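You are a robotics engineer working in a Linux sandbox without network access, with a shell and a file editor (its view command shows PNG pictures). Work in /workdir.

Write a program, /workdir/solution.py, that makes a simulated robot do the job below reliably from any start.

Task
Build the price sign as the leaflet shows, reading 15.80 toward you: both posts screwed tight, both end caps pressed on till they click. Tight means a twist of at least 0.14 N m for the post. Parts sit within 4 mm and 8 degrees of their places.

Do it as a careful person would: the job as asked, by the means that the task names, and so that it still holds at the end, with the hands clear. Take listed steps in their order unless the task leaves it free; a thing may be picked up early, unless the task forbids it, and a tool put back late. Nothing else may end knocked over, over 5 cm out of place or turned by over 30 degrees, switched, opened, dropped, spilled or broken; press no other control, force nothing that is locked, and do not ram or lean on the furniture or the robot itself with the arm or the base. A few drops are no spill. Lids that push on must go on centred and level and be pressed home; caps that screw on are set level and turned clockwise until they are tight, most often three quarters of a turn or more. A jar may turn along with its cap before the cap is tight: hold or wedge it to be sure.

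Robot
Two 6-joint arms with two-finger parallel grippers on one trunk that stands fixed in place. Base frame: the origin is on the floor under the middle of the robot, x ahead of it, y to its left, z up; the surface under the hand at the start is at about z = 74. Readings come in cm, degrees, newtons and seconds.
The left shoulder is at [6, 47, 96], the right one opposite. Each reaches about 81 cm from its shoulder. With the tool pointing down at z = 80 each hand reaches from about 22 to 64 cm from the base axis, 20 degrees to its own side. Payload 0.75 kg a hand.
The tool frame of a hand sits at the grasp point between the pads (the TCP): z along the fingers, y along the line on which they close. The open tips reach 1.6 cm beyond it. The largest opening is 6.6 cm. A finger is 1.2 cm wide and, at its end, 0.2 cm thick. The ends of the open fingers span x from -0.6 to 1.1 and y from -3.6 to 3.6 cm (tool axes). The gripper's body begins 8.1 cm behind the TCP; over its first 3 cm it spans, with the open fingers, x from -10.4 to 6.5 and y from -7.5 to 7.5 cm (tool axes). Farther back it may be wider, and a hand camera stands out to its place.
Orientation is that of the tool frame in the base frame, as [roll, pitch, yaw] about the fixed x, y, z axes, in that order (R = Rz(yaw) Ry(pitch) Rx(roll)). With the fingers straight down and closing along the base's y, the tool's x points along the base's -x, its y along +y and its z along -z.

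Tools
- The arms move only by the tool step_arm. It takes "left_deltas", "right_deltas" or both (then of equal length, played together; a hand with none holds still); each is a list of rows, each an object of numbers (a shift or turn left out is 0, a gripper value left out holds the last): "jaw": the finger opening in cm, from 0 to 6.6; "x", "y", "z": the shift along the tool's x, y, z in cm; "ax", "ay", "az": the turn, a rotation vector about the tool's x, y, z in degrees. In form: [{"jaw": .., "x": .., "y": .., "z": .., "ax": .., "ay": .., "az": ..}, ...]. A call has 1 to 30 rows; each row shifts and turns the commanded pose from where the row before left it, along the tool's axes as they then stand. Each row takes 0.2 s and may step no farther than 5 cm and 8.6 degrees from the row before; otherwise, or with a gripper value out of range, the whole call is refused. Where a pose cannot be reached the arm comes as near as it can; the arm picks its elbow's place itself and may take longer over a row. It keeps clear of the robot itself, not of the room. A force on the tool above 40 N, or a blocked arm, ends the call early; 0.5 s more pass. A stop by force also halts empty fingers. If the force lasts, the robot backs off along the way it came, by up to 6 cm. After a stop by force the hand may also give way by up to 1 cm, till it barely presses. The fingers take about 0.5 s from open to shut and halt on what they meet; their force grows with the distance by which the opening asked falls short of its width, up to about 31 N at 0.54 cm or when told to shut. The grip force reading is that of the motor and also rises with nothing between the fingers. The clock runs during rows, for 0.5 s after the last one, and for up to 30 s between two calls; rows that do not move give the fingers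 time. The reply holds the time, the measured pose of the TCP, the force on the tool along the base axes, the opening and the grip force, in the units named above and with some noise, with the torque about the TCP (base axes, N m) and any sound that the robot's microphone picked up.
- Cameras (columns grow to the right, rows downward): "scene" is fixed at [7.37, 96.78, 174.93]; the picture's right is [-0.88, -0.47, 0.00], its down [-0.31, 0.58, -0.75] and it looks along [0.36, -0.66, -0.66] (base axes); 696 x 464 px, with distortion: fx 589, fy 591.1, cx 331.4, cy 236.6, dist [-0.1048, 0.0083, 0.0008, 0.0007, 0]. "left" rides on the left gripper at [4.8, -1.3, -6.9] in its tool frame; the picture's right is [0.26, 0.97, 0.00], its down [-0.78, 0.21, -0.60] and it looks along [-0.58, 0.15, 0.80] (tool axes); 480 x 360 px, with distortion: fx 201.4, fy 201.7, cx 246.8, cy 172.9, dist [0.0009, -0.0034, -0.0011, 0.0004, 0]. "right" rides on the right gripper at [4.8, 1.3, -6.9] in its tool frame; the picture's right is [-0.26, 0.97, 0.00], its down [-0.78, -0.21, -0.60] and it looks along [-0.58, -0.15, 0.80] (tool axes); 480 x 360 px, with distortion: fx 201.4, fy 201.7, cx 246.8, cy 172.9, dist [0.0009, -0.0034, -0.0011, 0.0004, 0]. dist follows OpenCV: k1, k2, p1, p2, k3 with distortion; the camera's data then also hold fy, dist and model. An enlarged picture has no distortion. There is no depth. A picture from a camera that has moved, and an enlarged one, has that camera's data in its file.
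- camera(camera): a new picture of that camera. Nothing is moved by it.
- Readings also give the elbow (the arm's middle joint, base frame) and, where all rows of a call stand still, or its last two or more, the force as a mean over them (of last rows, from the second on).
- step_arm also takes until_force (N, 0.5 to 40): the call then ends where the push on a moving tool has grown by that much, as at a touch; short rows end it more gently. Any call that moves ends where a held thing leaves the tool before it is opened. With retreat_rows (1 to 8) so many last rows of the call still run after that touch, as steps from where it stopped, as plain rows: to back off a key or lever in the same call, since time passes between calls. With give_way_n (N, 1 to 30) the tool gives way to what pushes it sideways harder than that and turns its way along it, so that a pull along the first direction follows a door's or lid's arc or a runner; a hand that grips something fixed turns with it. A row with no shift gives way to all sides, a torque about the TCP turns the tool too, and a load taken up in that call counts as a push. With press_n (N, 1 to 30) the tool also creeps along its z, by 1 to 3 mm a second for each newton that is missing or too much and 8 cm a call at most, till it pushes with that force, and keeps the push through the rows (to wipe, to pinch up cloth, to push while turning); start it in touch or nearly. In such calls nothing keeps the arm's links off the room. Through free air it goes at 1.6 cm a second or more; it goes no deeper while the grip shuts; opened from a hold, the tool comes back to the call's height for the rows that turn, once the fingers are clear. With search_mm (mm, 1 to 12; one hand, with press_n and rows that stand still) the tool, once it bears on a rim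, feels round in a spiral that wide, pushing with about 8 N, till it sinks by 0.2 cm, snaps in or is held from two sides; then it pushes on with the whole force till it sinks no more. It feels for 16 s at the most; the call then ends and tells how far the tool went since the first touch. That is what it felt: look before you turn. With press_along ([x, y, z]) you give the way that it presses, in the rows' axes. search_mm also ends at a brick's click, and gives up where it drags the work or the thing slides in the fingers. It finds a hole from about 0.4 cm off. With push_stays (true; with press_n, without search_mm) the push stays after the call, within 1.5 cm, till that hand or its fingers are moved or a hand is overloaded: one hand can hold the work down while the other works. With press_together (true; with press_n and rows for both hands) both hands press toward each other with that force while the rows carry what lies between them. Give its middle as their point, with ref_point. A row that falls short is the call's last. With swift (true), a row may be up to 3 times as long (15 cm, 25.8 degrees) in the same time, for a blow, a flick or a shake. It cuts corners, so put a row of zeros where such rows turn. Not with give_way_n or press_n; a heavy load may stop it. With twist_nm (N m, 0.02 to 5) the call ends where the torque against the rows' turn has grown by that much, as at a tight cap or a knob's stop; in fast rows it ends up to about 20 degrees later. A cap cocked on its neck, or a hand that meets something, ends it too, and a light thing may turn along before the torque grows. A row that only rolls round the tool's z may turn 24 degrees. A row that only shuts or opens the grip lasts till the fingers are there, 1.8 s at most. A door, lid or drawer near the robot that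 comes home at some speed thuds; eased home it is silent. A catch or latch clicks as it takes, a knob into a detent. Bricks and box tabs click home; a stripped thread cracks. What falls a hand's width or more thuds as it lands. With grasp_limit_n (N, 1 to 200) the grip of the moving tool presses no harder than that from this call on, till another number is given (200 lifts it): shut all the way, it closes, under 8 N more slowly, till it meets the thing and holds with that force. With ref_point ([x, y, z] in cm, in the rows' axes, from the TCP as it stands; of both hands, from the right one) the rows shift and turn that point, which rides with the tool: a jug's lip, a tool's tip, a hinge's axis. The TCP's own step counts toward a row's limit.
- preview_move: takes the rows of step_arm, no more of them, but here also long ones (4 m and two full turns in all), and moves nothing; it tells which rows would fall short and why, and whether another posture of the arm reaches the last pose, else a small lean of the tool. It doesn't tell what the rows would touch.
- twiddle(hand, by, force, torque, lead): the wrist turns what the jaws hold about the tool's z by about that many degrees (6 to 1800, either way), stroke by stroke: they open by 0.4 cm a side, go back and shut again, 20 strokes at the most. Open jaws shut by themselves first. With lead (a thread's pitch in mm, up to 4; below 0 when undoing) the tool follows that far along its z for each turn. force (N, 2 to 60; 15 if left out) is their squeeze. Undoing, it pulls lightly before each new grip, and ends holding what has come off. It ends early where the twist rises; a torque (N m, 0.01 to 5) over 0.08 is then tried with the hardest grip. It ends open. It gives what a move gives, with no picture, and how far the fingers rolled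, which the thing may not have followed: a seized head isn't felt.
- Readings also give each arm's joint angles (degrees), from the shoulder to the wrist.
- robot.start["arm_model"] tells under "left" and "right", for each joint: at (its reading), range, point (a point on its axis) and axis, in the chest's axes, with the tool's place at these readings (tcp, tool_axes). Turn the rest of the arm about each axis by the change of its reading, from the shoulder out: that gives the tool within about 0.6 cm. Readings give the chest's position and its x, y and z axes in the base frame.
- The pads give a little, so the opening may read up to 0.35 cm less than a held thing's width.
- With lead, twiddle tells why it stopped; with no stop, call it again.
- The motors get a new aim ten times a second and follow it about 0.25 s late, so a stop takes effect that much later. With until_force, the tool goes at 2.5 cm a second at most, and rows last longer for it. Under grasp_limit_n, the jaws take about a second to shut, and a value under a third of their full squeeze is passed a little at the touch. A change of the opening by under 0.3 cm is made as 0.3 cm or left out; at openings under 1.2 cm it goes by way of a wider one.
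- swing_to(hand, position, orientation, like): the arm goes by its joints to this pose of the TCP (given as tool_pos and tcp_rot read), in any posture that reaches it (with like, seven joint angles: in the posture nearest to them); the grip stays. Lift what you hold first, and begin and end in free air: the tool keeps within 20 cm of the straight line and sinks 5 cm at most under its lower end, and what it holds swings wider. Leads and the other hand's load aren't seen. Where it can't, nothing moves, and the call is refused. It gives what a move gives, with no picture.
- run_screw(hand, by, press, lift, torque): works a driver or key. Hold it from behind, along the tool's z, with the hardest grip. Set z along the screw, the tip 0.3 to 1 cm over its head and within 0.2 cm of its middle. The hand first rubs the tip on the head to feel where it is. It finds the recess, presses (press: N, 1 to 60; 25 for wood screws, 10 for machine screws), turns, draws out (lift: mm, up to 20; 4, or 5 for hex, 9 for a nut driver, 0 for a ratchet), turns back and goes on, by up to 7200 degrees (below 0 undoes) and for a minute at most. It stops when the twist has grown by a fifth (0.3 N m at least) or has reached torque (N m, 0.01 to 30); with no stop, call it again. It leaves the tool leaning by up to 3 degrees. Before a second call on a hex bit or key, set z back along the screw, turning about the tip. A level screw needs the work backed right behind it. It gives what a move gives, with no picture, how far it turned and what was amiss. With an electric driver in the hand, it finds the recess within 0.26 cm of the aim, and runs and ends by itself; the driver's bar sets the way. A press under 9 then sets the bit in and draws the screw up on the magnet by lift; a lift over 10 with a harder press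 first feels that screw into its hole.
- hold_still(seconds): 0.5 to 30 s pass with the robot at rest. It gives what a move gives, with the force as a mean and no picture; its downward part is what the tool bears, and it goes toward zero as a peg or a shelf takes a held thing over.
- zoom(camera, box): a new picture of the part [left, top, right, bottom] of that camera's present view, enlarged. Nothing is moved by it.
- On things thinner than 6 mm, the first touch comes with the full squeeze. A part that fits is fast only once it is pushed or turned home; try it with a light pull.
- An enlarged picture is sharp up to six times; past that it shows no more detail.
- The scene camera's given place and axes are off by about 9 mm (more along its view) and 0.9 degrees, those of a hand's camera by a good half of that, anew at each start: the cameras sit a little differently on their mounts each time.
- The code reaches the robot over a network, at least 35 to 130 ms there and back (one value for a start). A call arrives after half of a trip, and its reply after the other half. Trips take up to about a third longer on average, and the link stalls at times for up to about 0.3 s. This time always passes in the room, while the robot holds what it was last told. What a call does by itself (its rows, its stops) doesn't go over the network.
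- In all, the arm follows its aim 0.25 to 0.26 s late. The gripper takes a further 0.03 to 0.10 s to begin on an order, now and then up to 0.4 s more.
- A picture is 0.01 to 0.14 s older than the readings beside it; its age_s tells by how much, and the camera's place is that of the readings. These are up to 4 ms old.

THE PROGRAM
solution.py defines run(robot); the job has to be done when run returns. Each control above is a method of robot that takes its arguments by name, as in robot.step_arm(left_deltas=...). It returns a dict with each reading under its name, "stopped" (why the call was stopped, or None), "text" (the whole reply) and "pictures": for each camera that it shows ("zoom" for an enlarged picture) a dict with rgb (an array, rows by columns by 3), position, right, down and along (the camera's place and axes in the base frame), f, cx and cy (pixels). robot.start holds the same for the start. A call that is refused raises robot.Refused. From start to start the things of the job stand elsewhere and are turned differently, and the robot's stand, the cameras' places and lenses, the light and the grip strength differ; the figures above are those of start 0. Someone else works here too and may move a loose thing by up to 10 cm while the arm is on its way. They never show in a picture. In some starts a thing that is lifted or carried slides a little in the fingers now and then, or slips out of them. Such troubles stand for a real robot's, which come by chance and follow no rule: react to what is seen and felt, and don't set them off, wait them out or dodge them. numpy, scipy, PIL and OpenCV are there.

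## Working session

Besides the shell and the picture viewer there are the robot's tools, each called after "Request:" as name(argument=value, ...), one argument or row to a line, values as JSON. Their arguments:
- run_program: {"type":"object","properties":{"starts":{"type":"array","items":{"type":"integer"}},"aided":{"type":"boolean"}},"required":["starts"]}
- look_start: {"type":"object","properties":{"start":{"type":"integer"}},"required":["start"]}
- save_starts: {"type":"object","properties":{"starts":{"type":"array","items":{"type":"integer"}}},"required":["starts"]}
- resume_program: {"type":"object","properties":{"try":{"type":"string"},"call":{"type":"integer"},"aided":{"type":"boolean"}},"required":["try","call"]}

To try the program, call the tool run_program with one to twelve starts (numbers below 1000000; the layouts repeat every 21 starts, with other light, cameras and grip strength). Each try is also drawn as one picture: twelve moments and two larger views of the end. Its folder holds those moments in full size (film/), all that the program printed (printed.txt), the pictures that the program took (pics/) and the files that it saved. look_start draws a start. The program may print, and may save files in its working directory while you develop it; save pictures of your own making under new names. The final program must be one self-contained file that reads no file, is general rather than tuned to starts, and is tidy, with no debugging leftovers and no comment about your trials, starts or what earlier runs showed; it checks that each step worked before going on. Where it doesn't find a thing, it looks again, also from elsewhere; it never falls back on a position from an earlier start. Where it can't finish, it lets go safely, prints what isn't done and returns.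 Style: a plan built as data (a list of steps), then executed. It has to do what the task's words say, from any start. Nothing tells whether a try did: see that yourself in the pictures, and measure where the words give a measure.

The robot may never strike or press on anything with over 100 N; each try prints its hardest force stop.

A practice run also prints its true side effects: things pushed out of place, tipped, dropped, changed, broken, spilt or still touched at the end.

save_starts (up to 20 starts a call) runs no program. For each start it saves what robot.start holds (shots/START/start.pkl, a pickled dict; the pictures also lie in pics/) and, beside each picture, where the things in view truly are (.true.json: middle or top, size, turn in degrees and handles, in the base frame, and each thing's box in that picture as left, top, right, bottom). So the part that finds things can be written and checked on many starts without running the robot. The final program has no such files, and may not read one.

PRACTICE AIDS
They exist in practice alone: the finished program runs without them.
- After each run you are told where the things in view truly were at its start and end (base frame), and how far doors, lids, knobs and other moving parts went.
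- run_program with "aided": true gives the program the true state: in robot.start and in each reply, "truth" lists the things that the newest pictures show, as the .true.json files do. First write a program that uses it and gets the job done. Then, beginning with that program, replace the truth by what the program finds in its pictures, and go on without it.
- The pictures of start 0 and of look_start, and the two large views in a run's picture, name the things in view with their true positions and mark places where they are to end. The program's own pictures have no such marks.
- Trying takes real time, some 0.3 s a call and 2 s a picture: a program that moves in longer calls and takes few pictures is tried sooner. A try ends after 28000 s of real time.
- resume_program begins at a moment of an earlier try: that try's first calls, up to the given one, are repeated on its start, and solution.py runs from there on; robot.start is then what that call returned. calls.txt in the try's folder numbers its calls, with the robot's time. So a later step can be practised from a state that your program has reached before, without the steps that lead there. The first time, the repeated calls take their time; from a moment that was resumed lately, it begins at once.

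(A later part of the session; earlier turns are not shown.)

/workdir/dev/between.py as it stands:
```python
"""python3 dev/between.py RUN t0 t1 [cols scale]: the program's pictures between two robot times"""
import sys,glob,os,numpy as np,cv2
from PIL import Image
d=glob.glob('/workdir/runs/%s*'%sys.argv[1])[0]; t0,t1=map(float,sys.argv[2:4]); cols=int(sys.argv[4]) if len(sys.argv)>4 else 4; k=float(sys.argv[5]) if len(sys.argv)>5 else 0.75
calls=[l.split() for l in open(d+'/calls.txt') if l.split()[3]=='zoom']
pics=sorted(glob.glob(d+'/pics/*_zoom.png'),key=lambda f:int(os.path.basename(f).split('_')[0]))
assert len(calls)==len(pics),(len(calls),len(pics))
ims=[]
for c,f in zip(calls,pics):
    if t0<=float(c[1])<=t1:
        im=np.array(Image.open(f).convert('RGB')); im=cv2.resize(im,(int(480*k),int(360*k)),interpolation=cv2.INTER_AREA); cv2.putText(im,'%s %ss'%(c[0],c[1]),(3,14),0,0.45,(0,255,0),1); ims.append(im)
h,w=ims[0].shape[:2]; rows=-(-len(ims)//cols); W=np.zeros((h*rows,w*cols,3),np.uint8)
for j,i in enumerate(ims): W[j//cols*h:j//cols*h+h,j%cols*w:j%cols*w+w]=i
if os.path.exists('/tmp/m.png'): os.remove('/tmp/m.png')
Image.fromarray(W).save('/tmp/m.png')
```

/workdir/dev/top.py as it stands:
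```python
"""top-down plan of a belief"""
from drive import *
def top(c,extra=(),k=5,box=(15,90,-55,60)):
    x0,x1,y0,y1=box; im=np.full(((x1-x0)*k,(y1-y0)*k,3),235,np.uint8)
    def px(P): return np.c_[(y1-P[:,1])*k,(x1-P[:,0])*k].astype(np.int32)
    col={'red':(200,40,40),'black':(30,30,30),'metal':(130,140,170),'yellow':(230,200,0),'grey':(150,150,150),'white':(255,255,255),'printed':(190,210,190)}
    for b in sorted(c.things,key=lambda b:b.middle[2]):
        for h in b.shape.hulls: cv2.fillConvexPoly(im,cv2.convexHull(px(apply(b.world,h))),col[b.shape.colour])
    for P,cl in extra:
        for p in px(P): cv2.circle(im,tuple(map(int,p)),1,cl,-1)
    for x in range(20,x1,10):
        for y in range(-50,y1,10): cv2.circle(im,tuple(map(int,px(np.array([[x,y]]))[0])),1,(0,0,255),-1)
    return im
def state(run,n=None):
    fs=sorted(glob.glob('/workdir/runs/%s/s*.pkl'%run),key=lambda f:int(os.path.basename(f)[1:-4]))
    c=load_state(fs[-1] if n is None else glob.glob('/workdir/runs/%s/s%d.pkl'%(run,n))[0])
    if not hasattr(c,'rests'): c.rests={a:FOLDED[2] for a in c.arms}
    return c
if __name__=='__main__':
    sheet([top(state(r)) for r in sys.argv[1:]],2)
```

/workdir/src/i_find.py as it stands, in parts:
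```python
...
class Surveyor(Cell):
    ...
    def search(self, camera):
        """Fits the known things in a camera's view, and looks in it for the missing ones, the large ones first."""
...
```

View /workdir/runs/081_start1043/film.png

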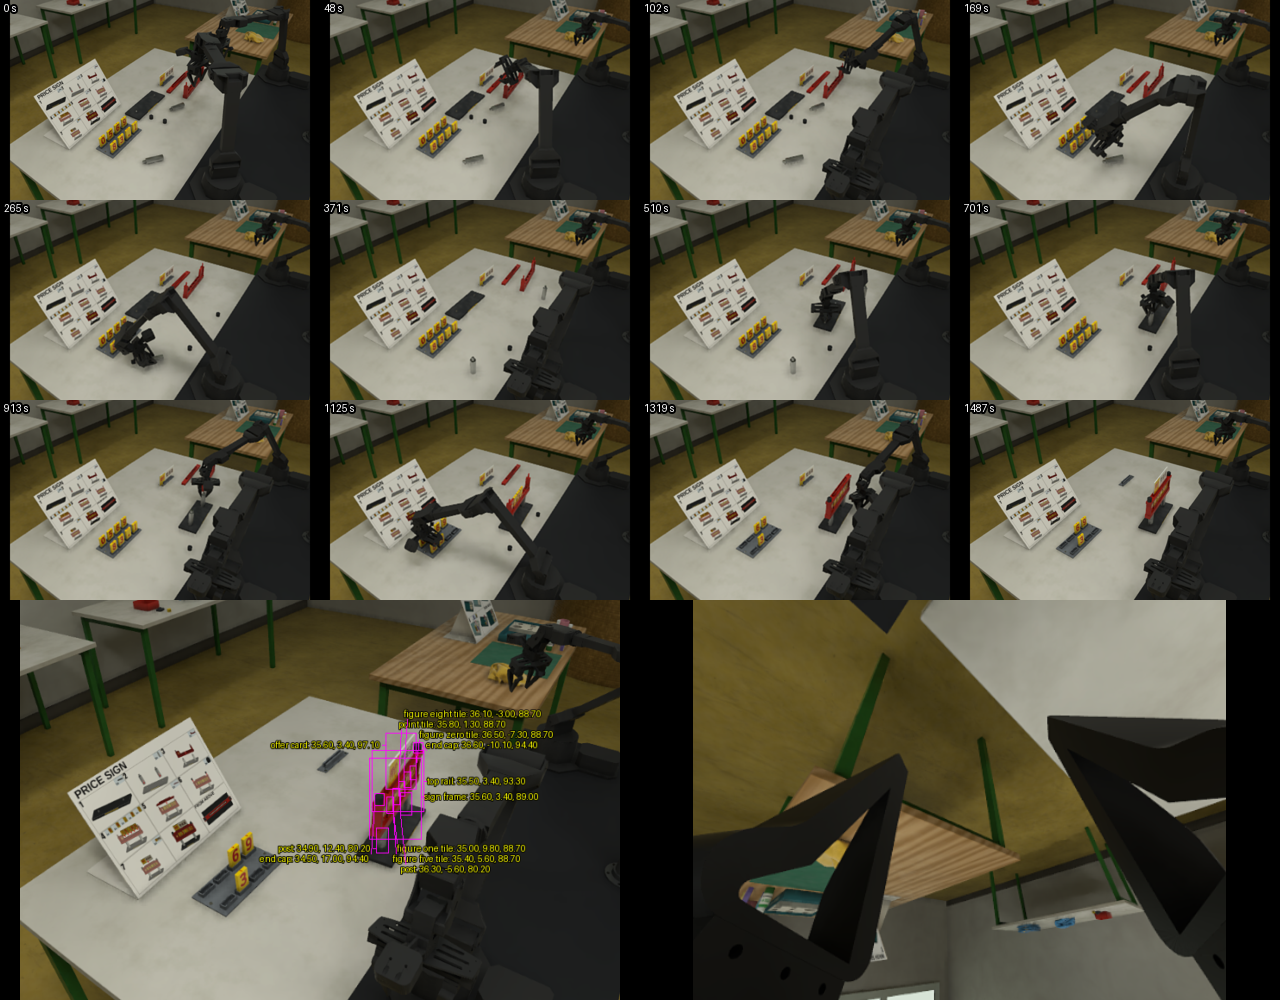

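```bash
cd /workdir; sed -n 1,40p dev/x_tight2.py; sed -n 1,60p solution.py
```

```text
from top import *
def fix(c):
    for a in c.arms: a.outline=exact_hand(a.chain.sign); a.troubles=0
    for t in c.everything:
        if isinstance(t,Part) and not hasattr(t,'ready'): t.ready=False
    return c
if __name__=='__main__':
  print(len(exact_hand(1)),len(ROOMY_HAND))
  for run in('036_start210','036_start221','036_start225'):
    c=fix(state(run)); post=max(c.posts,key=lambda p:p.at[0])
    for rep in range(3):
        t=time.time()
        try:
            m=tight_move(c,post); T=post.world@m.tool
            print(run,'%.2f'%m.cost,m.arm.side,'open %.1f'%m.opening,'skew %.0f'%apart(m.tool,m.square)[1],'lean %.0f'%angle(T[:3,2],-Z),apply(m.square,TIP),m.arm.solve(T).round(),'away',T[:3,:3]@m.away,'%.1fs'%(time.time()-t))
        except Trouble as e: print(run,e)
"""Builds the price sign: posts, frame, price tiles, top rail, end caps and offer card.

Every part has a model that is fitted to the edges in the cameras' pictures. One Kalman filter holds the
poses of the parts together with the errors of the arms and cameras, so each picture also calibrates the
robot. Lengths are in cm, angles in degrees unless a comment says otherwise.
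"""
import contextlib
import functools
import itertools
from collections import namedtuple

import cv2
import numpy as np
from scipy.optimize import linear_sum_assignment
from scipy.sparse.csgraph import shortest_path
from scipy.spatial import ConvexHull
from scipy.spatial.transform import Rotation

TABLE = 74.0
X, Y, Z = np.eye(3)


class Trouble(Exception):
    """A step did not come out as it should."""


# ---------------------------------------------------------------- geometry

def unit(v):
    v = np.asarray(v, float)
    return v / (np.linalg.norm(v, axis=-1, keepdims=True) + 1e-12)


def soft(x, lo, hi):
    return np.clip((x - lo) / (hi - lo), 0, 1)


def skew(v):
    return np.array([[0.0, -v[2], v[1]], [v[2], 0.0, -v[0]], [-v[1], v[0], 0.0]])


def pose(p=(0, 0, 0), R=np.eye(3)):
    p, R = np.asarray(p, float), np.asarray(R, float)
    T = np.zeros(np.broadcast_shapes(p.shape[:-1], R.shape[:-2]) + (4, 4))
    T[..., :3, :3], T[..., :3, 3], T[..., 3, 3] = R, p, 1
    return T


def turn(axis, degrees):
    """The pose turned about an axis through the origin; degrees may be an array."""
    a, K = np.radians(degrees)[..., None, None], skew(unit(axis))
    return pose(R=np.eye(3) + np.sin(a) * K + (1 - np.cos(a)) * (K @ K))


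def inv(T):
    R = np.swapaxes(T[..., :3, :3], -1, -2)
    return pose(-(R @ T[..., :3, 3:])[..., 0], R)


def apply(T, P):
```

```bash
cd /workdir; ls runs/056_start*/ | head -12; grep -h "stroke h" runs/056_start*/log*.txt 2>/dev/null | head -24 | cut -c1-200
```

```text
runs/056_start360/:
calls.txt
film.png
log.txt
printed.txt
s1.pkl
s10.pkl
s11.pkl
s12.pkl
s13.pkl
s14.pkl
s15.pkl
   stroke h 0.58 2.43 [-0.01, 0.08, 0.15, 0.02, 0.02, 0.0, 0.07, 0.0, 0.09, 0.02] -143.0 [ 5.1 -7.2 -2.3]
   stroke h 0.46 2.43 [0.04, 0.1, 0.09, 0.14, 0.07, 0.05, 0.06, 0.06, 0.1, 0.08] -143.0 [ 1.4 -1.3  7. ]
   stroke h 0.35 2.43 [0.0, 0.06, 0.13, 0.06, 0.12, 0.09, 0.1, 0.09, 0.07, 0.02] -142.0 [ 4.2 -3.4  2.3]
   stroke h 0.23 2.43 [0.03, 0.03, 0.1, 0.07, 0.08, 0.07, 0.07, 0.1, 0.04, 0.02] -142.0 [ 1.7 -2.3  3.3]
   stroke h 0.13 2.47 [0.06, 0.01, -0.05, 0.0, 0.1, -0.03, -0.03, 0.09, 0.2, 0.08] -142.0 [-1.9  2.5  3.8]
   stroke h 0.03 2.47 [0.24, 0.25] 99.0 [-2.8  4.2  1.9]
   stroke h 0.02 2.43 [0.2, 0.32, 0.27] 69.0 [-3.   2.7  0.5]
   stroke h 0.57 2.43 [0.01, 0.01, 0.03, 0.04, 0.04, 0.07, 0.03, 0.0, 0.02, 0.06] 143.0 [0.3 1.4 7.8]
   stroke h 0.45 2.43 [0.06, 0.02, 0.03, 0.03, 0.08, 0.09, 0.06, 0.11, 0.08, 0.04] 142.0 [ 0.3  1.9 -0.3]
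   stroke h 0.34 2.43 [0.04, 0.05, 0.04, 0.08, -0.01, 0.06, 0.06, 0.04, 0.06, 0.12] 143.0 [1.8 3.6 0.2]
   stroke h 0.22 2.43 [0.03, -0.02, 0.03, 0.1, 0.07, 0.09, 0.05, 0.03, 0.01, 0.05] 143.0 [1.9 3.5 7.8]
   stroke h 0.12 2.47 [0.07, 0.11, 0.03, 0.01, 0.03, 0.04, 0.08, 0.31, 0.21] 112.0 [3.6 4.6 0.4]
   stroke h 0.02 2.43 [0.31, 0.26] -98.0 [ -7.1 -10.7   0.3]
   stroke h 0.54 2.42 [-0.02, 0.12, 0.01, 0.05, 0.07, 0.08, 0.04, 0.03, 0.09, 0.02] -144.0 [ 4.2 -4.9 -0.5]
   stroke h 0.42 2.42 [0.05, 0.06, 0.01, 0.04, 0.0, 0.0, 0.0, 0.02, -0.02, 0.05] -145.0 [-8.4  9.2  4.4]
   stroke h 0.31 2.42 [0.13, 0.09, 0.01, 0.07, -0.01, 0.01, 0.01, 0.07, 0.1, 0.0] -145.0 [ 5.4 -6.4  0. ]
   stroke h 0.21 2.42 [0.11, 0.15, 0.11, 0.09, 0.1, 0.08, 0.09, 0.15, 0.09, 0.13] -144.0 [-0.4  0.9  0.2]
   stroke h 0.10 2.46 [0.04, -0.01, -0.02, 0.01, 0.01, 0.01, 0.06, 0.22, 0.25] -113.0 [-5.8  6.7  3.7]
   stroke h 0.01 2.46 [0.18, 0.31, 0.15, 0.13] 37.0 [ 4.4 -6.  -0.1]
   stroke h -0.01 2.42 [0.26, 0.22] 96.0 [ 4.3 -7.2  5.8]
   stroke h 0.50 2.42 [0.04, 0.02, 0.09, 0.1, 0.06, 0.09, 0.05, 0.05, 0.05, 0.02] 145.0 [-0.1 -2.7  7. ]
   stroke h 0.37 2.42 [0.04, 0.07, 0.11, 0.1, 0.09, 0.07, 0.06, 0.1, 0.07, 0.03] 145.0 [ 1.8  2.4 -4.1]
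   stroke h 0.26 2.42 [0.04, 0.05, 0.07, 0.08, 0.05, 0.06, 0.05, 0.01, 0.03, 0.06] 145.0 [-5.9 -8.2  3.3]
   stroke h 0.16 2.42 [0.03, 0.06, 0.08, 0.07, 0.07, 0.08, 0.06, 0.01, 0.07, 0.08] 145.0 [1.3 1.4 1.2]
```

```bash
cd /workdir; python3 - <<'E'
import glob,re,numpy as np
nets=[]
for f in sorted(glob.glob('runs/056_start*/log.txt')+glob.glob('runs/05[345]_start*/log.txt')):
    posts=[];prev=-1
    for l in open(f):
        m=re.search(r'stroke h (\S+) (\S+) \[(.*?)\]',l)
        if not m: continue
        h=float(m[1]); tw=[float(x) for x in m[3].split(',') if x.strip()]
        if h>0.4 and prev<0.3: posts.append([])
        prev=h
        if posts: posts[-1].append((h,tw))
    for p in posts:
        free=[t for h,tw in p if h>0.2 for t in tw]
        if len(p[-1][1])>=2: nets.append((np.mean(free),np.mean(p[-1][1][-2:]),np.mean(p[-1][1])))
n=np.array(nets); print(len(n),'posts; free',n[:,0].mean().round(3),'final',n[:,1].mean().round(3))
print('net of last two: min/5%/median',np.percentile(n[:,1]-n[:,0],[0,5,50]).round(3))
print('net of whole last stroke:',np.percentile(n[:,2]-n[:,0],[0,5,50]).round(3))
E
```

```text
68 posts; free 0.05 final 0.301
net of last two: min/5%/median [0.183 0.193 0.242]
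net of whole last stroke: [0.153 0.184 0.239]
```

Request:
run_program(
  starts=[1025,1026,1029],
  aided=true,
)

```text
start 1025: the program ran to its end; ended at 762 s after 524 calls; force stops 0; side effects: none; picture: runs/082_start1025/film.png
truly, at the start (base frame, cm): sign frame middle [42.1, -25.4, 79.5], turned -64.0 degrees; figure one tile middle [51.5, 26.9, 77.6], turned -90.0 degrees; figure five tile middle [58.5, 37.7, 77.6], turned -90.0 degrees; point tile middle [51.5, 32.3, 77.6], turned -90.0 degrees; figure eight tile middle [51.5, 43.1, 77.6], turned -90.0 degrees; figure zero tile middle [58.5, 43.1, 77.6], turned -90.0 degrees; top rail middle [57.0, -34.2, 75.4], turned -97.0 degrees; offer card middle [64.0, -25.0, 78.1], turned -90.0 degrees; post middle [65.2, 39.3, 75.3], turned -60.0 degrees; post middle [39.6, 0.5, 75.2], turned 37.0 degrees; end cap middle [44.3, 22.4, 75.1], turned 56.0 degrees; end cap middle [48.8, -8.7, 75.1], turned 60.0 degrees; figure nine tile middle [58.5, 26.9, 77.6], turned -90.0 degrees; sign base middle [60.0, 5.0, 75.2], turned -90.0 degrees; figure three tile middle [51.5, 37.7, 77.6], turned -90.0 degrees; figure six tile middle [58.5, 32.3, 77.6], turned -90.0 degrees
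truly, at the end (base frame, cm): sign frame middle [42.1, -25.4, 79.5], turned -64.0 degrees; figure one tile middle [51.5, 26.9, 77.6], turned -90.0 degrees; figure five tile middle [58.5, 37.7, 77.6], turned -90.0 degrees; point tile middle [51.5, 32.3, 77.6], turned -90.0 degrees; figure eight tile middle [51.5, 43.1, 77.6], turned -90.0 degrees; figure zero tile middle [58.5, 43.1, 77.6], turned -90.0 degrees; top rail middle [57.0, -34.2, 75.4], turned -97.0 degrees; offer card middle [64.0, -25.0, 78.1], turned -90.0 degrees; post middle [15.0, 1.7, 75.2], turned 70.0 degrees; post middle [39.6, 0.5, 75.2], turned 37.0 degrees; end cap middle [44.3, 22.4, 75.1], turned 56.0 degrees; end cap middle [33.0, -53.4, 75.1], turned 155.0 degrees
Trying to lay the left post ready: the left post is not where it was
Trying to lay the left post ready: the left arm was stopped: stopped in row 12 (left hand): the held thing left the tool; the commanded pose is now the measured one
Trying to lay the left post ready: not found: left post
Trying to lay the left post ready: not found: left post
Trying to lay the left post ready: not found: left post
Trying to lay the left post ready: not found: left post
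Trying to lay the left post ready: not found: left post
Trying to lay the left post ready: not found: left post
Trying to lay the left post ready: not found: left post
Trying to lay the left post ready: not found: left post
Not done: lay the left post ready; lay the right post ready; lay the frame ready; lay the rail ready; lay the left cap ready; lay the right cap ready; draw the base within reach; screw the left post tight; screw the right post tight; seat the frame; seat the tile "1"; seat the tile "5"; seat the tile "."; seat the tile "8"; seat the tile "0"; seat the rail; press the left cap on; press the right cap on; seat the card; check the finished sign

start 1026: the program ran to its end; ended at 1528 s after 1168 calls; force stops 0; side effects: none; picture: runs/082_start1026/film.png
truly, at the start (base frame, cm): sign frame middle [29.2, -12.6, 79.5], turned -98.0 degrees; figure one tile middle [46.5, 36.9, 77.6], turned -90.0 degrees; figure five tile middle [53.5, 47.7, 77.6], turned -90.0 degrees; point tile middle [46.5, 42.3, 77.6], turned -90.0 degrees; figure eight tile middle [46.5, 53.1, 77.6], turned -90.0 degrees; figure zero tile middle [53.5, 53.1, 77.6], turned -90.0 degrees; top rail middle [53.9, -20.4, 75.4], turned -91.0 degrees; offer card middle [59.0, -15.0, 78.1], turned -90.0 degrees; post middle [40.2, 12.8, 75.2], turned -51.0 degrees; post middle [25.4, 3.6, 75.2], turned -117.0 degrees; end cap middle [45.3, 23.3, 75.1], turned -2.0 degrees; end cap middle [47.3, -5.3, 75.1], turned 160.0 degrees; sign base middle [55.0, 15.0, 75.2], turned -90.0 degrees; figure nine tile middle [53.5, 36.9, 77.6], turned -90.0 degrees; figure six tile middle [53.5, 42.3, 77.6], turned -90.0 degrees; figure three tile middle [46.5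, 47.7, 77.6], turned -90.0 degrees
truly, at the end (base frame, cm): sign frame middle [35.0, 4.1, 89.0], turned -86.0 degrees; figure one tile middle [34.6, 10.5, 88.7], turned -86.0 degrees; figure five tile middle [34.9, 6.3, 88.7], turned -86.0 degrees; point tile middle [35.2, 2.0, 88.7], turned -86.0 degrees; figure eight tile middle [35.5, -2.4, 88.7], turned -86.0 degrees; figure zero tile middle [35.8, -6.7, 88.7], turned -86.0 degrees; top rail middle [35.0, 4.1, 93.3], turned -86.0 degrees; offer card middle [35.1, 4.1, 97.1], turned -86.0 degrees; post middle [34.3, 13.1, 80.2], turned -112.0 degrees; post middle [35.7, -4.9, 80.2], turned -92.0 degrees; end cap middle [34.0, 17.6, 94.4], turned -141.0 degrees; end cap middle [36.0, -9.5, 94.4], turned 154.0 degrees
The sign is built.

start 1029: the program ran to its end; ended at 1476 s after 1209 calls; force stops 0; side effects: none; picture: runs/082_start1029/film.png
truly, at the start (base frame, cm): sign frame middle [49.7, -29.2, 79.5], turned -86.0 degrees; figure one tile middle [51.5, 26.9, 77.6], turned -90.0 degrees; figure five tile middle [58.5, 37.7, 77.6], turned -90.0 degrees; point tile middle [51.5, 32.3, 77.6], turned -90.0 degrees; figure eight tile middle [51.5, 43.1, 77.6], turned -90.0 degrees; figure zero tile middle [58.5, 43.1, 77.6], turned -90.0 degrees; top rail middle [57.0, -29.0, 75.4], turned -96.0 degrees; offer card middle [64.0, -25.0, 78.1], turned -90.0 degrees; post middle [44.1, 11.6, 75.2], turned -101.0 degrees; post middle [69.8, -22.9, 75.2], turned -74.0 degrees; end cap middle [38.6, 8.8, 75.1], turned -174.0 degrees; end cap middle [40.0, -13.2, 75.1], turned 108.0 degrees; sign base middle [60.0, 5.0, 75.2], turned -90.0 degrees
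truly, at the end (base frame, cm): sign frame middle [36.1, 4.4, 89.0], turned -87.0 degrees; figure one tile middle [35.8, 10.9, 88.7], turned -87.0 degrees; top rail middle [36.1, 4.5, 93.3], turned -87.0 degrees; offer card middle [36.1, 4.5, 97.1], turned -87.0 degrees; post middle [35.6, 13.4, 80.2], turned -138.0 degrees; end cap middle [35.3, 18.0, 94.4], turned -4.0 degrees; end cap middle [36.8, -9.1, 94.4], turned -92.0 degrees
Trying to seat the frame: the right arm was stopped: stopped in row 5 (right hand): the held thing left the tool; the commanded pose is now the measured one
Trying to seat the frame: the right arm was stopped: stopped in row 5 (right hand): the held thing left the tool; the commanded pose is now the measured one
The sign is built.
```

```bash
cd /workdir; awk '{printf "%s:%s:%s ",$1,int($2),substr($4,1,2)}' runs/082_start1025/calls.txt | cut -c1-3800; echo; grep -n "PLATFORM" src/*.py
```

```text
1:0:sw 2:1:sw 3:1:pr 4:6:st 5:7:pr 6:11:st 7:11:zo 8:11:zo 9:12:zo 10:13:zo 11:15:zo 12:16:zo 13:16:zo 14:18:zo 15:19:zo 16:19:zo 17:20:zo 18:20:pr 19:25:st 20:26:st 21:26:zo 22:27:st 23:27:zo 24:27:zo 25:28:pr 26:33:st 27:33:zo 28:34:pr 29:40:st 30:40:pr 31:45:st 32:45:zo 33:46:pr 34:52:st 35:52:pr 36:55:st 37:55:zo 38:55:pr 39:62:st 40:62:pr 41:63:st 42:63:zo 43:63:pr 44:70:st 45:70:zo 46:70:pr 47:77:st 48:77:pr 49:79:st 50:79:pr 51:82:st 52:83:st 53:83:zo 54:85:st 55:85:zo 56:85:zo 57:85:pr 58:91:st 59:91:zo 60:91:pr 61:98:st 62:98:pr 63:103:st 64:103:zo 65:103:pr 66:106:st 67:106:zo 68:106:pr 69:112:st 70:112:zo 71:112:pr 72:119:st 73:119:zo 74:121:st 75:121:zo 76:122:zo 77:122:pr 78:127:st 79:128:zo 80:129:zo 81:129:pr 82:133:st 83:133:zo 84:134:zo 85:136:st 86:136:zo 87:137:zo 88:138:pr 89:144:st 90:144:pr 91:148:st 92:148:zo 93:149:zo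 94:149:pr 95:152:st 96:153:zo 97:153:zo 98:154:pr 99:159:st 100:159:zo 101:162:pr 102:167:st 103:167:zo 104:169:st 105:169:zo 106:170:st 107:171:st 108:172:st 109:173:st 110:174:st 111:175:st 112:176:st 113:176:zo 114:177:st 115:177:pr 116:183:st 117:183:zo 118:185:st 119:185:zo 120:186:st 121:187:st 122:188:st 123:190:st 124:190:zo 125:197:pr 126:199:st 127:200:pr 128:206:st 129:206:pr 130:208:st 131:208:zo 132:209:zo 133:210:st 134:210:zo 135:212:sw 136:213:st 137:214:st 138:215:sw 139:215:pr 140:222:st 141:222:pr 142:223:st 143:224:zo 144:224:zo 145:225:pr 146:230:st 147:230:zo 148:231:zo 149:233:st 150:234:zo 151:234:zo 152:237:st 153:237:zo 154:238:zo 155:244:pr 156:248:st 157:248:zo 158:250:st 159:250:zo 160:252:st 161:253:st 162:254:st 163:255:st 164:256:st 165:256:zo 166:258:st 167:258:pr 168:264:st 169:265:zo 170:266:st 171:266:zo 172:268:st 173:269:st 174:270:st 175:272:st 176:272:zo 177:297:pr 178:300:st 179:300:zo 180:303:st 181:303:zo 182:305:st 183:306:st 184:307:st 185:308:st 186:308:zo 187:309:st 188:309:pr 189:313:st 190:314:sw 191:314:sw 192:315:st 193:316:st 194:318:st 195:319:sw 196:319:pr 197:322:st 198:322:zo 199:323:pr 200:327:st 201:327:zo 202:327:pr 203:331:st 204:331:zo 205:334:st 206:334:zo 207:335:pr 208:338:st 209:338:zo 210:339:pr 211:341:st 212:341:zo 213:342:pr 214:345:st 215:345:zo 216:346:pr 217:350:st 218:350:zo 219:351:zo 220:351:pr 221:358:st 222:358:pr 223:362:st 224:362:zo 225:364:st 226:364:zo 227:365:pr 228:367:st 229:367:zo 230:368:pr 231:371:st 232:371:zo 233:373:st 234:373:zo 235:375:sw 236:376:sw 237:376:zo 238:377:pr 239:380:st 240:380:zo 241:380:pr 242:383:st 243:384:zo 244:386:st 245:386:zo 246:387:pr 247:389:st 248:389:zo 249:390:pr 250:393:st 251:393:zo 252:394:pr 253:396:st 254:396:zo 255:397:pr 256:402:st 257:402:zo 258:403:pr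 259:409:st 260:409:pr 261:413:st 262:413:zo 263:415:st 264:415:zo 265:416:pr 266:419:st 267:419:zo 268:420:pr 269:422:st 270:422:zo 271:423:pr 272:426:st 273:426:zo 274:428:sw 275:429:sw 276:429:zo 277:430:pr 278:433:st 279:434:zo 280:434:pr 281:437:st 282:437:zo 283:440:st 284:440:zo 285:441:pr 286:444:st 287:444:zo 288:444:pr 289:447:st 290:447:zo 291:448:pr 292:451:st 293:451:zo 294:452:pr 295:456:st 296:456:zo 297:457:pr 298:464:st 299:464:pr 300:465:st 301:465:pr 302:469:st 303:469:zo 304:471:st 305:472:zo 306:472:pr 307:475:st 308:475:zo 309:476:pr 310:478:st 311:479:zo 312:479:zo 313:480:pr 314:486:st 315:486:zo 316:487:sw 317:488:sw 318:488:zo 319:489:pr 320:492:st 321:492:zo 322:492:pr 323:496:st 324:496:zo 325:499:st 326:499:zo 327:499:pr 328:502:st 329:502:zo 330:503:pr 331:505:st 332:505:zo 333:506:pr 334:509:st 335:509:zo 336:510:pr 337:514:st 338:514:zo 339:515:pr 340:521:st 341:521:pr 342:526:st 343:526:zo 344:527:zo 345:528:zo 346:530:st 347:530:zo 348:531:zo 349:531:zo 350:532:pr 351:535:st 352:536:zo 353:536:pr 354:539:st 355:539:zo 356:539:pr 357:546:st 358:546:pr 359:547:st 360:547:zo 361:549:sw 362:

src/c_kinematics.py:16:PLATFORM = Shape('black', [slab(15, 10, TABLE, 83.4, 10, y) for y in range(-55, 60, 10)], step=5)
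src/g_cell.py:89:        self.trunk, self.platform = Node('trunk', shape=TRUNK), Node('platform', shape=PLATFORM)
src/g_cell.py:115:        view.paint(view.blind, PLATFORM, self.platform.world, 0.8)
```

View /workdir/runs/082_start1025/film.png

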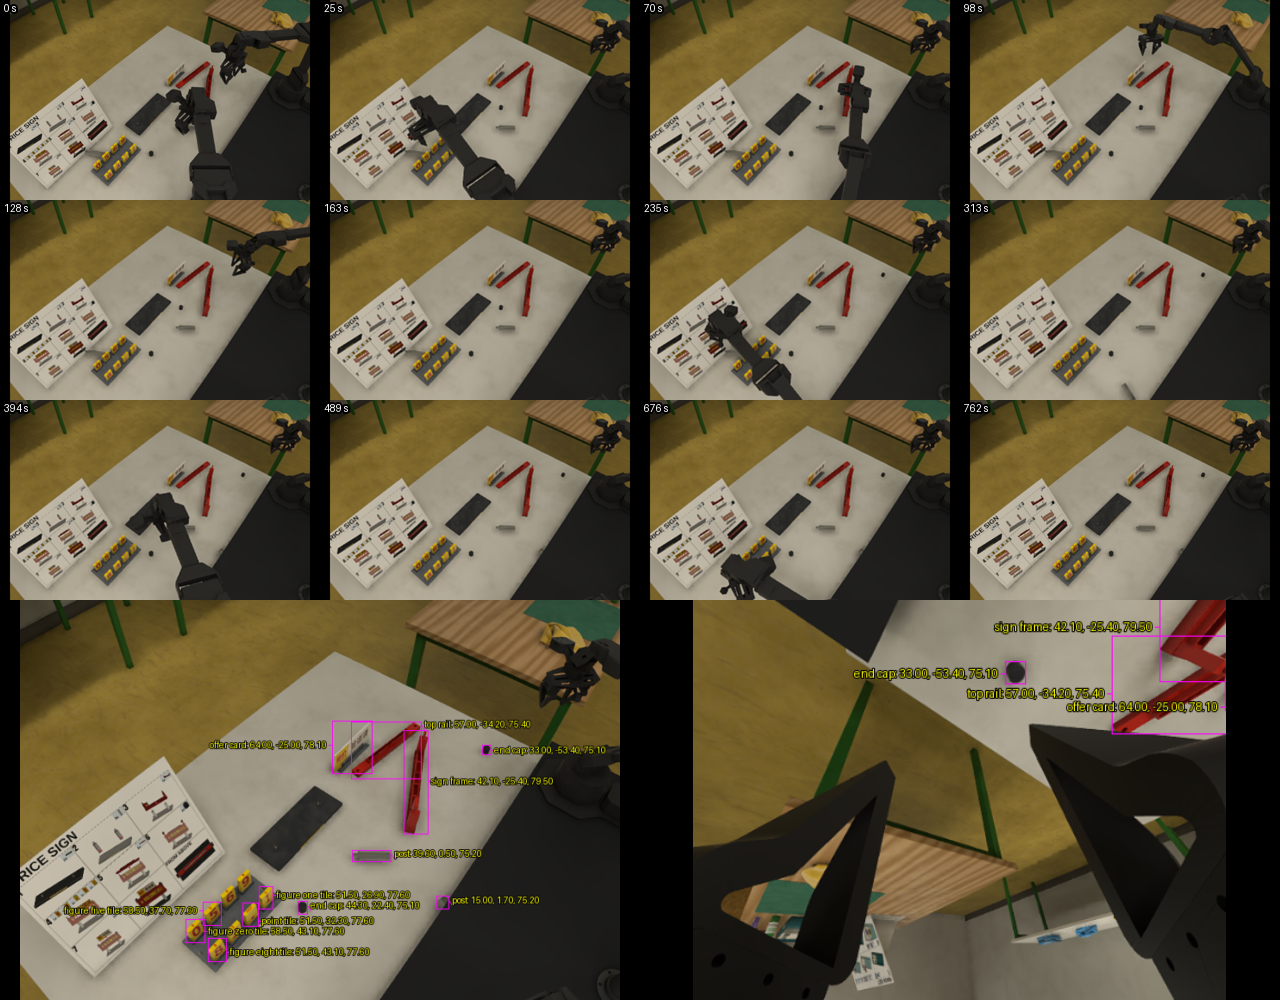

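```bash
cd /workdir; python3 dev/between.py 082_start1025 200 335 5 0.7; sed -n 1,240p src/h_grasps.py
```

```text
from g_cell import *
import functools
from scipy.spatial import ConvexHull
# ---------------------------------------------------------------- ways to hold and move the parts

BACK_OFF, RISE, GAP = 4.0, 3.6, 1.6
Grasps = namedtuple('Grasps', 'tools openings costs')
Move = namedtuple('Move', 'cost arm tool opening square width spin away', defaults=[np.eye(4), -Z])


class Kind:
    """A kind of part: its shape, the ways to hold it and the ways it can rest on the table.

    Each hold is (closing axis, width, points to pinch, how far the tips reach past them, cost); the tool may
    come at the point from any direction across the closing axis. Grasps that a symmetry of the part turns
    into each other form a family. A part that is hard to reach may be taken askew by one of the skews, about
    its x axis: it then turns as the fingers close.
    """

    def __init__(self, shape, holds, centre, symmetry=1, ups=(Z,), skews=()):
        self.shape, self.skews = shape, skews
        self.spins = turn(Z, np.arange(symmetry) * 360 / symmetry)
        rows = []
        for closing, width, points, depth, cost in holds:
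            spheres = hand_spheres(width + GAP)
            for point, sign, swing in itertools.product(points, (-1, 1), np.arange(0, 360, 7.5)):
                along = apply(turn(closing, swing), -X if closing[2] else -Z)
                T = pose(point + depth * along, np.c_[np.cross(sign * closing, along), sign * closing, along]) @ pose(-TIP)
                if (shape.distance(apply(T, spheres[:, :3])) - spheres[:, 3]).min() > 0:
                    rows.append((T, point, width, cost, np.cross(closing, point - centre)))
        self.plain, self.points, widths, costs, levers = map(np.array, zip(*rows))
        self.family = np.repeat(np.arange(len(rows)), symmetry)
        self.widths, self.costs, self.tools = widths[self.family], costs[self.family], self.skewed(0)
        self.levers = (self.spins[:, :3, :3] @ levers[:, None, :, None]).reshape(-1, 3)
        self.rests = []
        for up in ups:
            R = aligning(up, Z)
            points = apply(R, np.vstack(shape.hulls))
            self.rests.append(pose(np.r_[-apply(R, shape.middle)[:2], -points[:, 2].min()]) @ R)

    def skewed(self, degrees):
        return (self.spins @ (about(self.points, turn(X, degrees)) @ self.plain)[:, None]).reshape(-1, 4, 4)

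    def by_family(self, costs):
        return costs.reshape(*costs.shape[:-1], -1, len(self.spins)).min(-1)


def along_x(xs, z):
    return [np.array([x, 0, z]) for x in xs]


KINDS = {
    'post': Kind(POST, [(Y, 2.5, [z * Z for z in (1.6, 3.0, 4.2, 5.4, 6.8)], 0.65, 0), (Y, 2.5, [2.4 * Z, 5.8 * Z], 0.25, 2)],
                 4.1 * Z, 24, (Z, X), (15, 30, 42)),
    'cap': Kind(CAP, [(Y, 2.2, [1.1 * Z], 0.55, 0)], 1.1 * Z, 24, (Z, X, -Z)),
    'tile': Kind(TILE, [(Y, 1.0, along_x((-0.7, 0, 0.7), 5.0), 0.8, 0), (X, 3.6, [z * Z for z in (1.5, 3.1, 4.7)], 0.1, 1)],
                 3.1 * Z, 1, (Z, Y, -Y, X, -X, -Z), (6,)),
    'frame': Kind(FRAME, [(Y, 2.8, along_x((-4.5, -2.5, -0.6, 1.5, 3.5), 1.2), 0.55, 0)], (-0.6, 0, 2.4), 1, (Z, Y, -Y), (8,)),
    'rail': Kind(RAIL, [(Y, 2.8, along_x((0, 2, 4, 6), 0.9), 0.4, 0)], 0.9 * Z, 2, (Z, Y), (8, 16)),
    'card': Kind(CARD, [(Y, 0.5, along_x((-2.5, 0, 2.5), 6.0), 1.0, 0)], 3.75 * Z, 1, (Z,), (4, 8, 12, 16, 19, 22, 25)),
}
FROM_ABOVE = (KINDS['post'].tools[:, 2, 2] < -0.999) & (KINDS['post'].tools[:, 2, 3] > 7)


class Part(Node):
    """A thing that gets carried."""

    def __init__(self, name, kind):
        super().__init__(name, shape=kind.shape)
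        self.kind, self.seats, self.ready = kind, {}, False


@functools.lru_cache
def hand_extremes(jaw):
    spheres = hand_spheres(jaw)
    return spheres[ConvexHull(spheres[:, :3]).vertices]


def berth(P):
    """How far a part with these points has to stay from where the hands work on the sign."""
    return 2.5 + 0.4 * (P[..., 2].max(-1) - TABLE)


def stations(T):
    """The tool's poses at a grasp, backed off from it, and lifted from it."""
    return np.stack([T, T @ pose(-BACK_OFF * Z), pose(RISE * Z) @ T])


def reach_costs(cell, kind, T, tools):
    """By arm and grasp: what it costs to hold a part at T; infinite where that is out of reach."""
    tools = T @ tools
    lean, wrists = angle(tools[:, :3, 2], -Z), tools[:, :3, 3] - HAND * tools[:, :3, 2]
    fair = lean < 80
    for width in np.unique(kind.widths):
        chosen, spheres = np.flatnonzero(fair & (kind.widths == width)), hand_extremes(width + GAP)
        fair[chosen] = (tools[chosen, 2, :3] @ spheres[:, :3].T - spheres[:, 3]).min(1) + tools[chosen, 2, 3] > TABLE
    room, bend = np.full((2, 2, len(tools)), -1.0)
    for a, arm in enumerate(cell.arms):
        near = fair & (np.linalg.norm(wrists - arm.chain.shoulder, axis=1) < 61)
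        q = arm.solve(stations(tools[near]))
        room[a, near], bend[a, near] = joint_room(q).min(0), q[0, :, 2]
    comfort = 3 / (room.clip(0) + 1.5) + (42 / bend) ** 2 + (36 / bend) ** 8 + (lean / 40) ** 2 + (kind.levers @ T[2, :3] / 3) ** 2
    return np.where(room > 0, comfort + kind.costs, np.inf)


def grasps_at(cell, part, T, among=True, crowded=True, skew=0):
    """The grasps of a part at T, with the nearness of other things in their costs if it is crowded there."""
    kind, slant = part.kind, np.radians(abs(skew))
    tools, openings = kind.skewed(skew), kind.widths / np.cos(slant) + 1.3 * np.tan(slant) + GAP
    costs = np.where(among, reach_costs(cell, kind, T, tools), np.inf)
    for (a, arm), opening, k in itertools.product(enumerate(cell.arms), np.unique(openings), range(3)):
        chosen = np.flatnonzero(np.isfinite(costs[a]) & (openings == opening))
        if len(chosen):
            skip = [part, *cell.other(arm).bodies] + ([] if crowded else cell.things)
            gaps = cell.clearance(arm, arm.solve(stations(T @ tools[chosen])[k]), opening, skip=skip, tips=4.0)
            costs[a, chosen] += np.where(gaps > 0, 0.25 / (gaps.clip(0) + 0.15), np.inf)
    return Grasps(tools, openings, costs)


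def fitting_grasps(cell, part, T, crowded=True):
    """The grasps with which a part can be fitted at T.

    A stretched arm is too coarse for that, and a leaning hand would see a dark cap against the dark floor.
    """
    grasps = grasps_at(cell, part, T, FROM_ABOVE if part.shape is POST else True, crowded)
    tools = T @ grasps.tools
    for arm, costs in zip(cell.arms, grasps.costs):
        costs += np.nan_to_num((48 / arm.solve(tools)[:, 2]) ** 4) + 10 * (part.shape is CAP) * soft(angle(tools[:, :3, 2], -Z), 15, 30)
    return grasps


def grasps_now(cell, part):
    """The grasps of a part where it is, askew only if there is no good straight one; None if there is none."""
    kind, arm = part.kind, cell.holder(part)
    if arm is not None:
        costs = np.full((2, len(kind.tools)), np.inf)
        costs[cell.arms.index(arm), (((kind.tools - inv(part.T)) * (3, 3, 3, 1)) ** 2).sum((1, 2)).argmin()] = 0
        return Grasps(kind.tools, kind.widths + GAP, costs)
    best, least = None, np.inf
    for skew in (0, *(s * size for size in kind.skews for s in (1, -1))):
        risk = skew and 2 + 3 * abs(skew) / max(kind.skews)
        if risk + 2 < least:
            grasps = grasps_at(cell, part, part.world, skew=skew)
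            if grasps.costs.min() + risk < least:
                best, least = grasps, grasps.costs.min() + risk
    return best


def best_move(cell, kind, start, end):
    """The cheapest way to take a part by one of the grasps start and leave it by one of the grasps end."""
    total = kind.by_family(start.costs) + kind.by_family(end.costs)
    a, family = np.unravel_index(total.argmin(), total.shape)
    first, last = (np.where(kind.family == family, grasps.costs[a], np.inf).argmin() for grasps in (start, end))
    return Move(total.min(), cell.arms[a], start.tools[first], start.openings[first], kind.tools[first], kind.widths[first],
                kind.tools[last] @ inv(kind.tools[first]))


def tight_move(cell, part):
    """The roomiest way to take a hemmed-in part, sought round the usual grasps with the hand's exact outline."""
    kind, W, length, draw = part.kind, part.world, part.shape.length, cell.random
    room = cell.table.from_outlines(cell.outlines(part))
    room_needed = min(0.5, cell.table.at(room, apply(W, part.shape.footing)).min())
    skew, twirl = max(kind.skews, default=0) * (part.parent is None), 8 * (len(kind.spins) > 2)
    # slide along the part, turn about its axis, swing, draw back, skew, open wider, come in steeper
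    low, high = np.array([(-0.7, 0.7), (-twirl, twirl), (-4, 4), (0, 1), (-skew, skew), (0.5, GAP), (0, 1)]).T

    def moves(k, v):
        spin = turn(Z, v[:, 1]) @ kind.spins[k % len(kind.spins)] @ pose(v[:, :1] * length)
        plain, point, slant = kind.plain[kind.family[k]], kind.points[kind.family[k]], np.radians(np.abs(v[:, 4]))
        spare = (np.linalg.norm((plain @ np.r_[TIP, 1])[:, :3] - point, axis=1, keepdims=True) - 0.3).clip(0)
        square = spin @ plain @ about(TIP, turn(Y, v[:, 2])) @ pose(-spare * v[:, 3:4] * Z)
        askew = about((spin[:, :3, :3] @ point[..., None])[..., 0] + spin[:, :3, 3], turn(W[2, :3], v[:, 4]))
        tools, widths = askew @ square, kind.widths[k]
        along = (widths / 2 * np.tan(slant) + 0.4)[:, None] * length
        pads = [point + v[:, :1] * length + s * along + (widths[:, None] / 2 - 0.15) * plain[:, :3, 1] for s in (-1, 1)]
        turned = W @ askew
        footing = part.shape.footing @ turned[:, :3, :3].transpose(0, 2, 1) + turned[:, None, :3, 3]
        fair = (np.max([part.shape.distance(P) for P in pads], 0) < 0) & (cell.table.at(room, footing).min(1) >= room_needed)
        away = 1.3 * unit((1 - v[:, 6:]) * -Z + v[:, 6:] * (W @ tools)[:, 2, :3])
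        return fair, tools, np.minimum(widths / np.cos(slant) + np.tan(slant) + v[:, 5], OPEN), square, widths, away

    best = Move(0.0, *[None] * 5)
    for arm in 2 * cell.arms:
        k, v = draw.integers(len(kind.tools), size=40000), draw.uniform(low, high, (40000, len(low)))
        for spread in np.geomspace(0.3, 0.03, 8):
            fair, tools, openings, square, widths, away = moves(k, v)
            T = W @ tools
            lowest = (T @ np.r_[TIP, 1])[:, 2] - openings / 2 * np.abs(T[:, 2, 1])
            chosen = np.flatnonzero(fair & (lowest > TABLE - spread) & (joint_room(arm.solve(T)) > -1 - 6 * spread))[:500]
            if not len(chosen):
                break
            q = arm.solve(np.array([T[chosen] @ pose(back * away[chosen]) for back in (0, 0.6, 1.5, BACK_OFF)]
                                   + [pose(RISE * Z) @ T[chosen]]))
            gaps = [cell.clearance(arm, np.nan_to_num(station), openings[chosen], skip=cell.other(arm).bodies, tips=3.0, hand=arm.outline)
                    for station in q[:4]]
            costs = (np.abs(v[chosen, 4]) / 400 - np.min(gaps, 0).clip(None, 1)
                     + 0.3 * np.maximum(-1 - joint_room(q).min(0), 0) + 0.1 * np.maximum(30 - q[0, :, 2], 0))
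            i = chosen[costs.argmin()]
            if costs.min() < best.cost:
                best = Move(costs.min(), arm, tools[i], openings[i], square[i], widths[i], away=away[i])
            parents = draw.choice(chosen[np.argsort(costs)[:12]], 900)
            k, v = k[parents], np.clip(v[parents] + spread * (high - low) * draw.normal(size=(900, len(low))), low, high)
    if best.arm is None:
        raise Trouble(f'the {part.name} is out of reach')
    return best


def free_spots(cell, part, zone, count):
    """Poses in which a part could rest on the table; what each costs to pass through, and to stay in."""
    table, draw = cell.table, cell.random
    T = (pose(draw.uniform((24, -56, TABLE), (60, 56, TABLE), (30 * count, 3))) @ turn(Z, draw.uniform(0, 360, 30 * count))
         @ draw.choice(part.kind.rests + part.kind.rests[:1], 30 * count))
    P = part.shape.footing @ T[:, :3, :3].transpose(0, 2, 1) + T[:, None, :3, 3]
    room, edge, aside = (table.at(distances, P).min(1) for distances in
                         (table.from_outlines(cell.outlines(part)), table.from_edge, table.from_outlines(zone)))
    good = np.flatnonzero((room > 2.5) & (edge > 3))[:count]
    staying = np.where(aside > berth(P) + 1.5, 4 * (1 - soft(aside, 3, 10)), np.inf)
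    return T[good], 3 + 8 / room[good] + 4 / edge[good] + angle(T[good, 2, :3], Z) / 60, staying[good]


def best_stop(cell, part, start, end, zone):
    """The first stop on the cheapest way over spots on the table to one of the grasps end: cost, pose and move."""
    kind = part.kind
    spots, passing, staying = free_spots(cell, part, zone, 300)
    holds = np.array([kind.by_family(reach_costs(cell, kind, T, kind.tools)) for T in spots]).reshape(len(spots), -1)
    first, last, checked = kind.by_family(start.costs).ravel(), kind.by_family(end.costs).ravel(), {}
    for _ in spots:
        rest = passing + staying + (holds + last).min(1)
        for _ in range(3):
            rest = np.minimum(rest, passing + (holds + (holds + rest[:, None]).min(0)).min(1))
        total = rest + (holds + first).min(1)
        k = total.argmin()
        if np.isinf(total[k]):
            break
        if k in checked:
            move = best_move(cell, kind, start, checked[k])
            return total[k], spots[k], move
        checked[k] = grasps_at(cell, part, spots[k])
        holds[k] = kind.by_family(checked[k].costs).ravel()
    return np.inf, None, None
```

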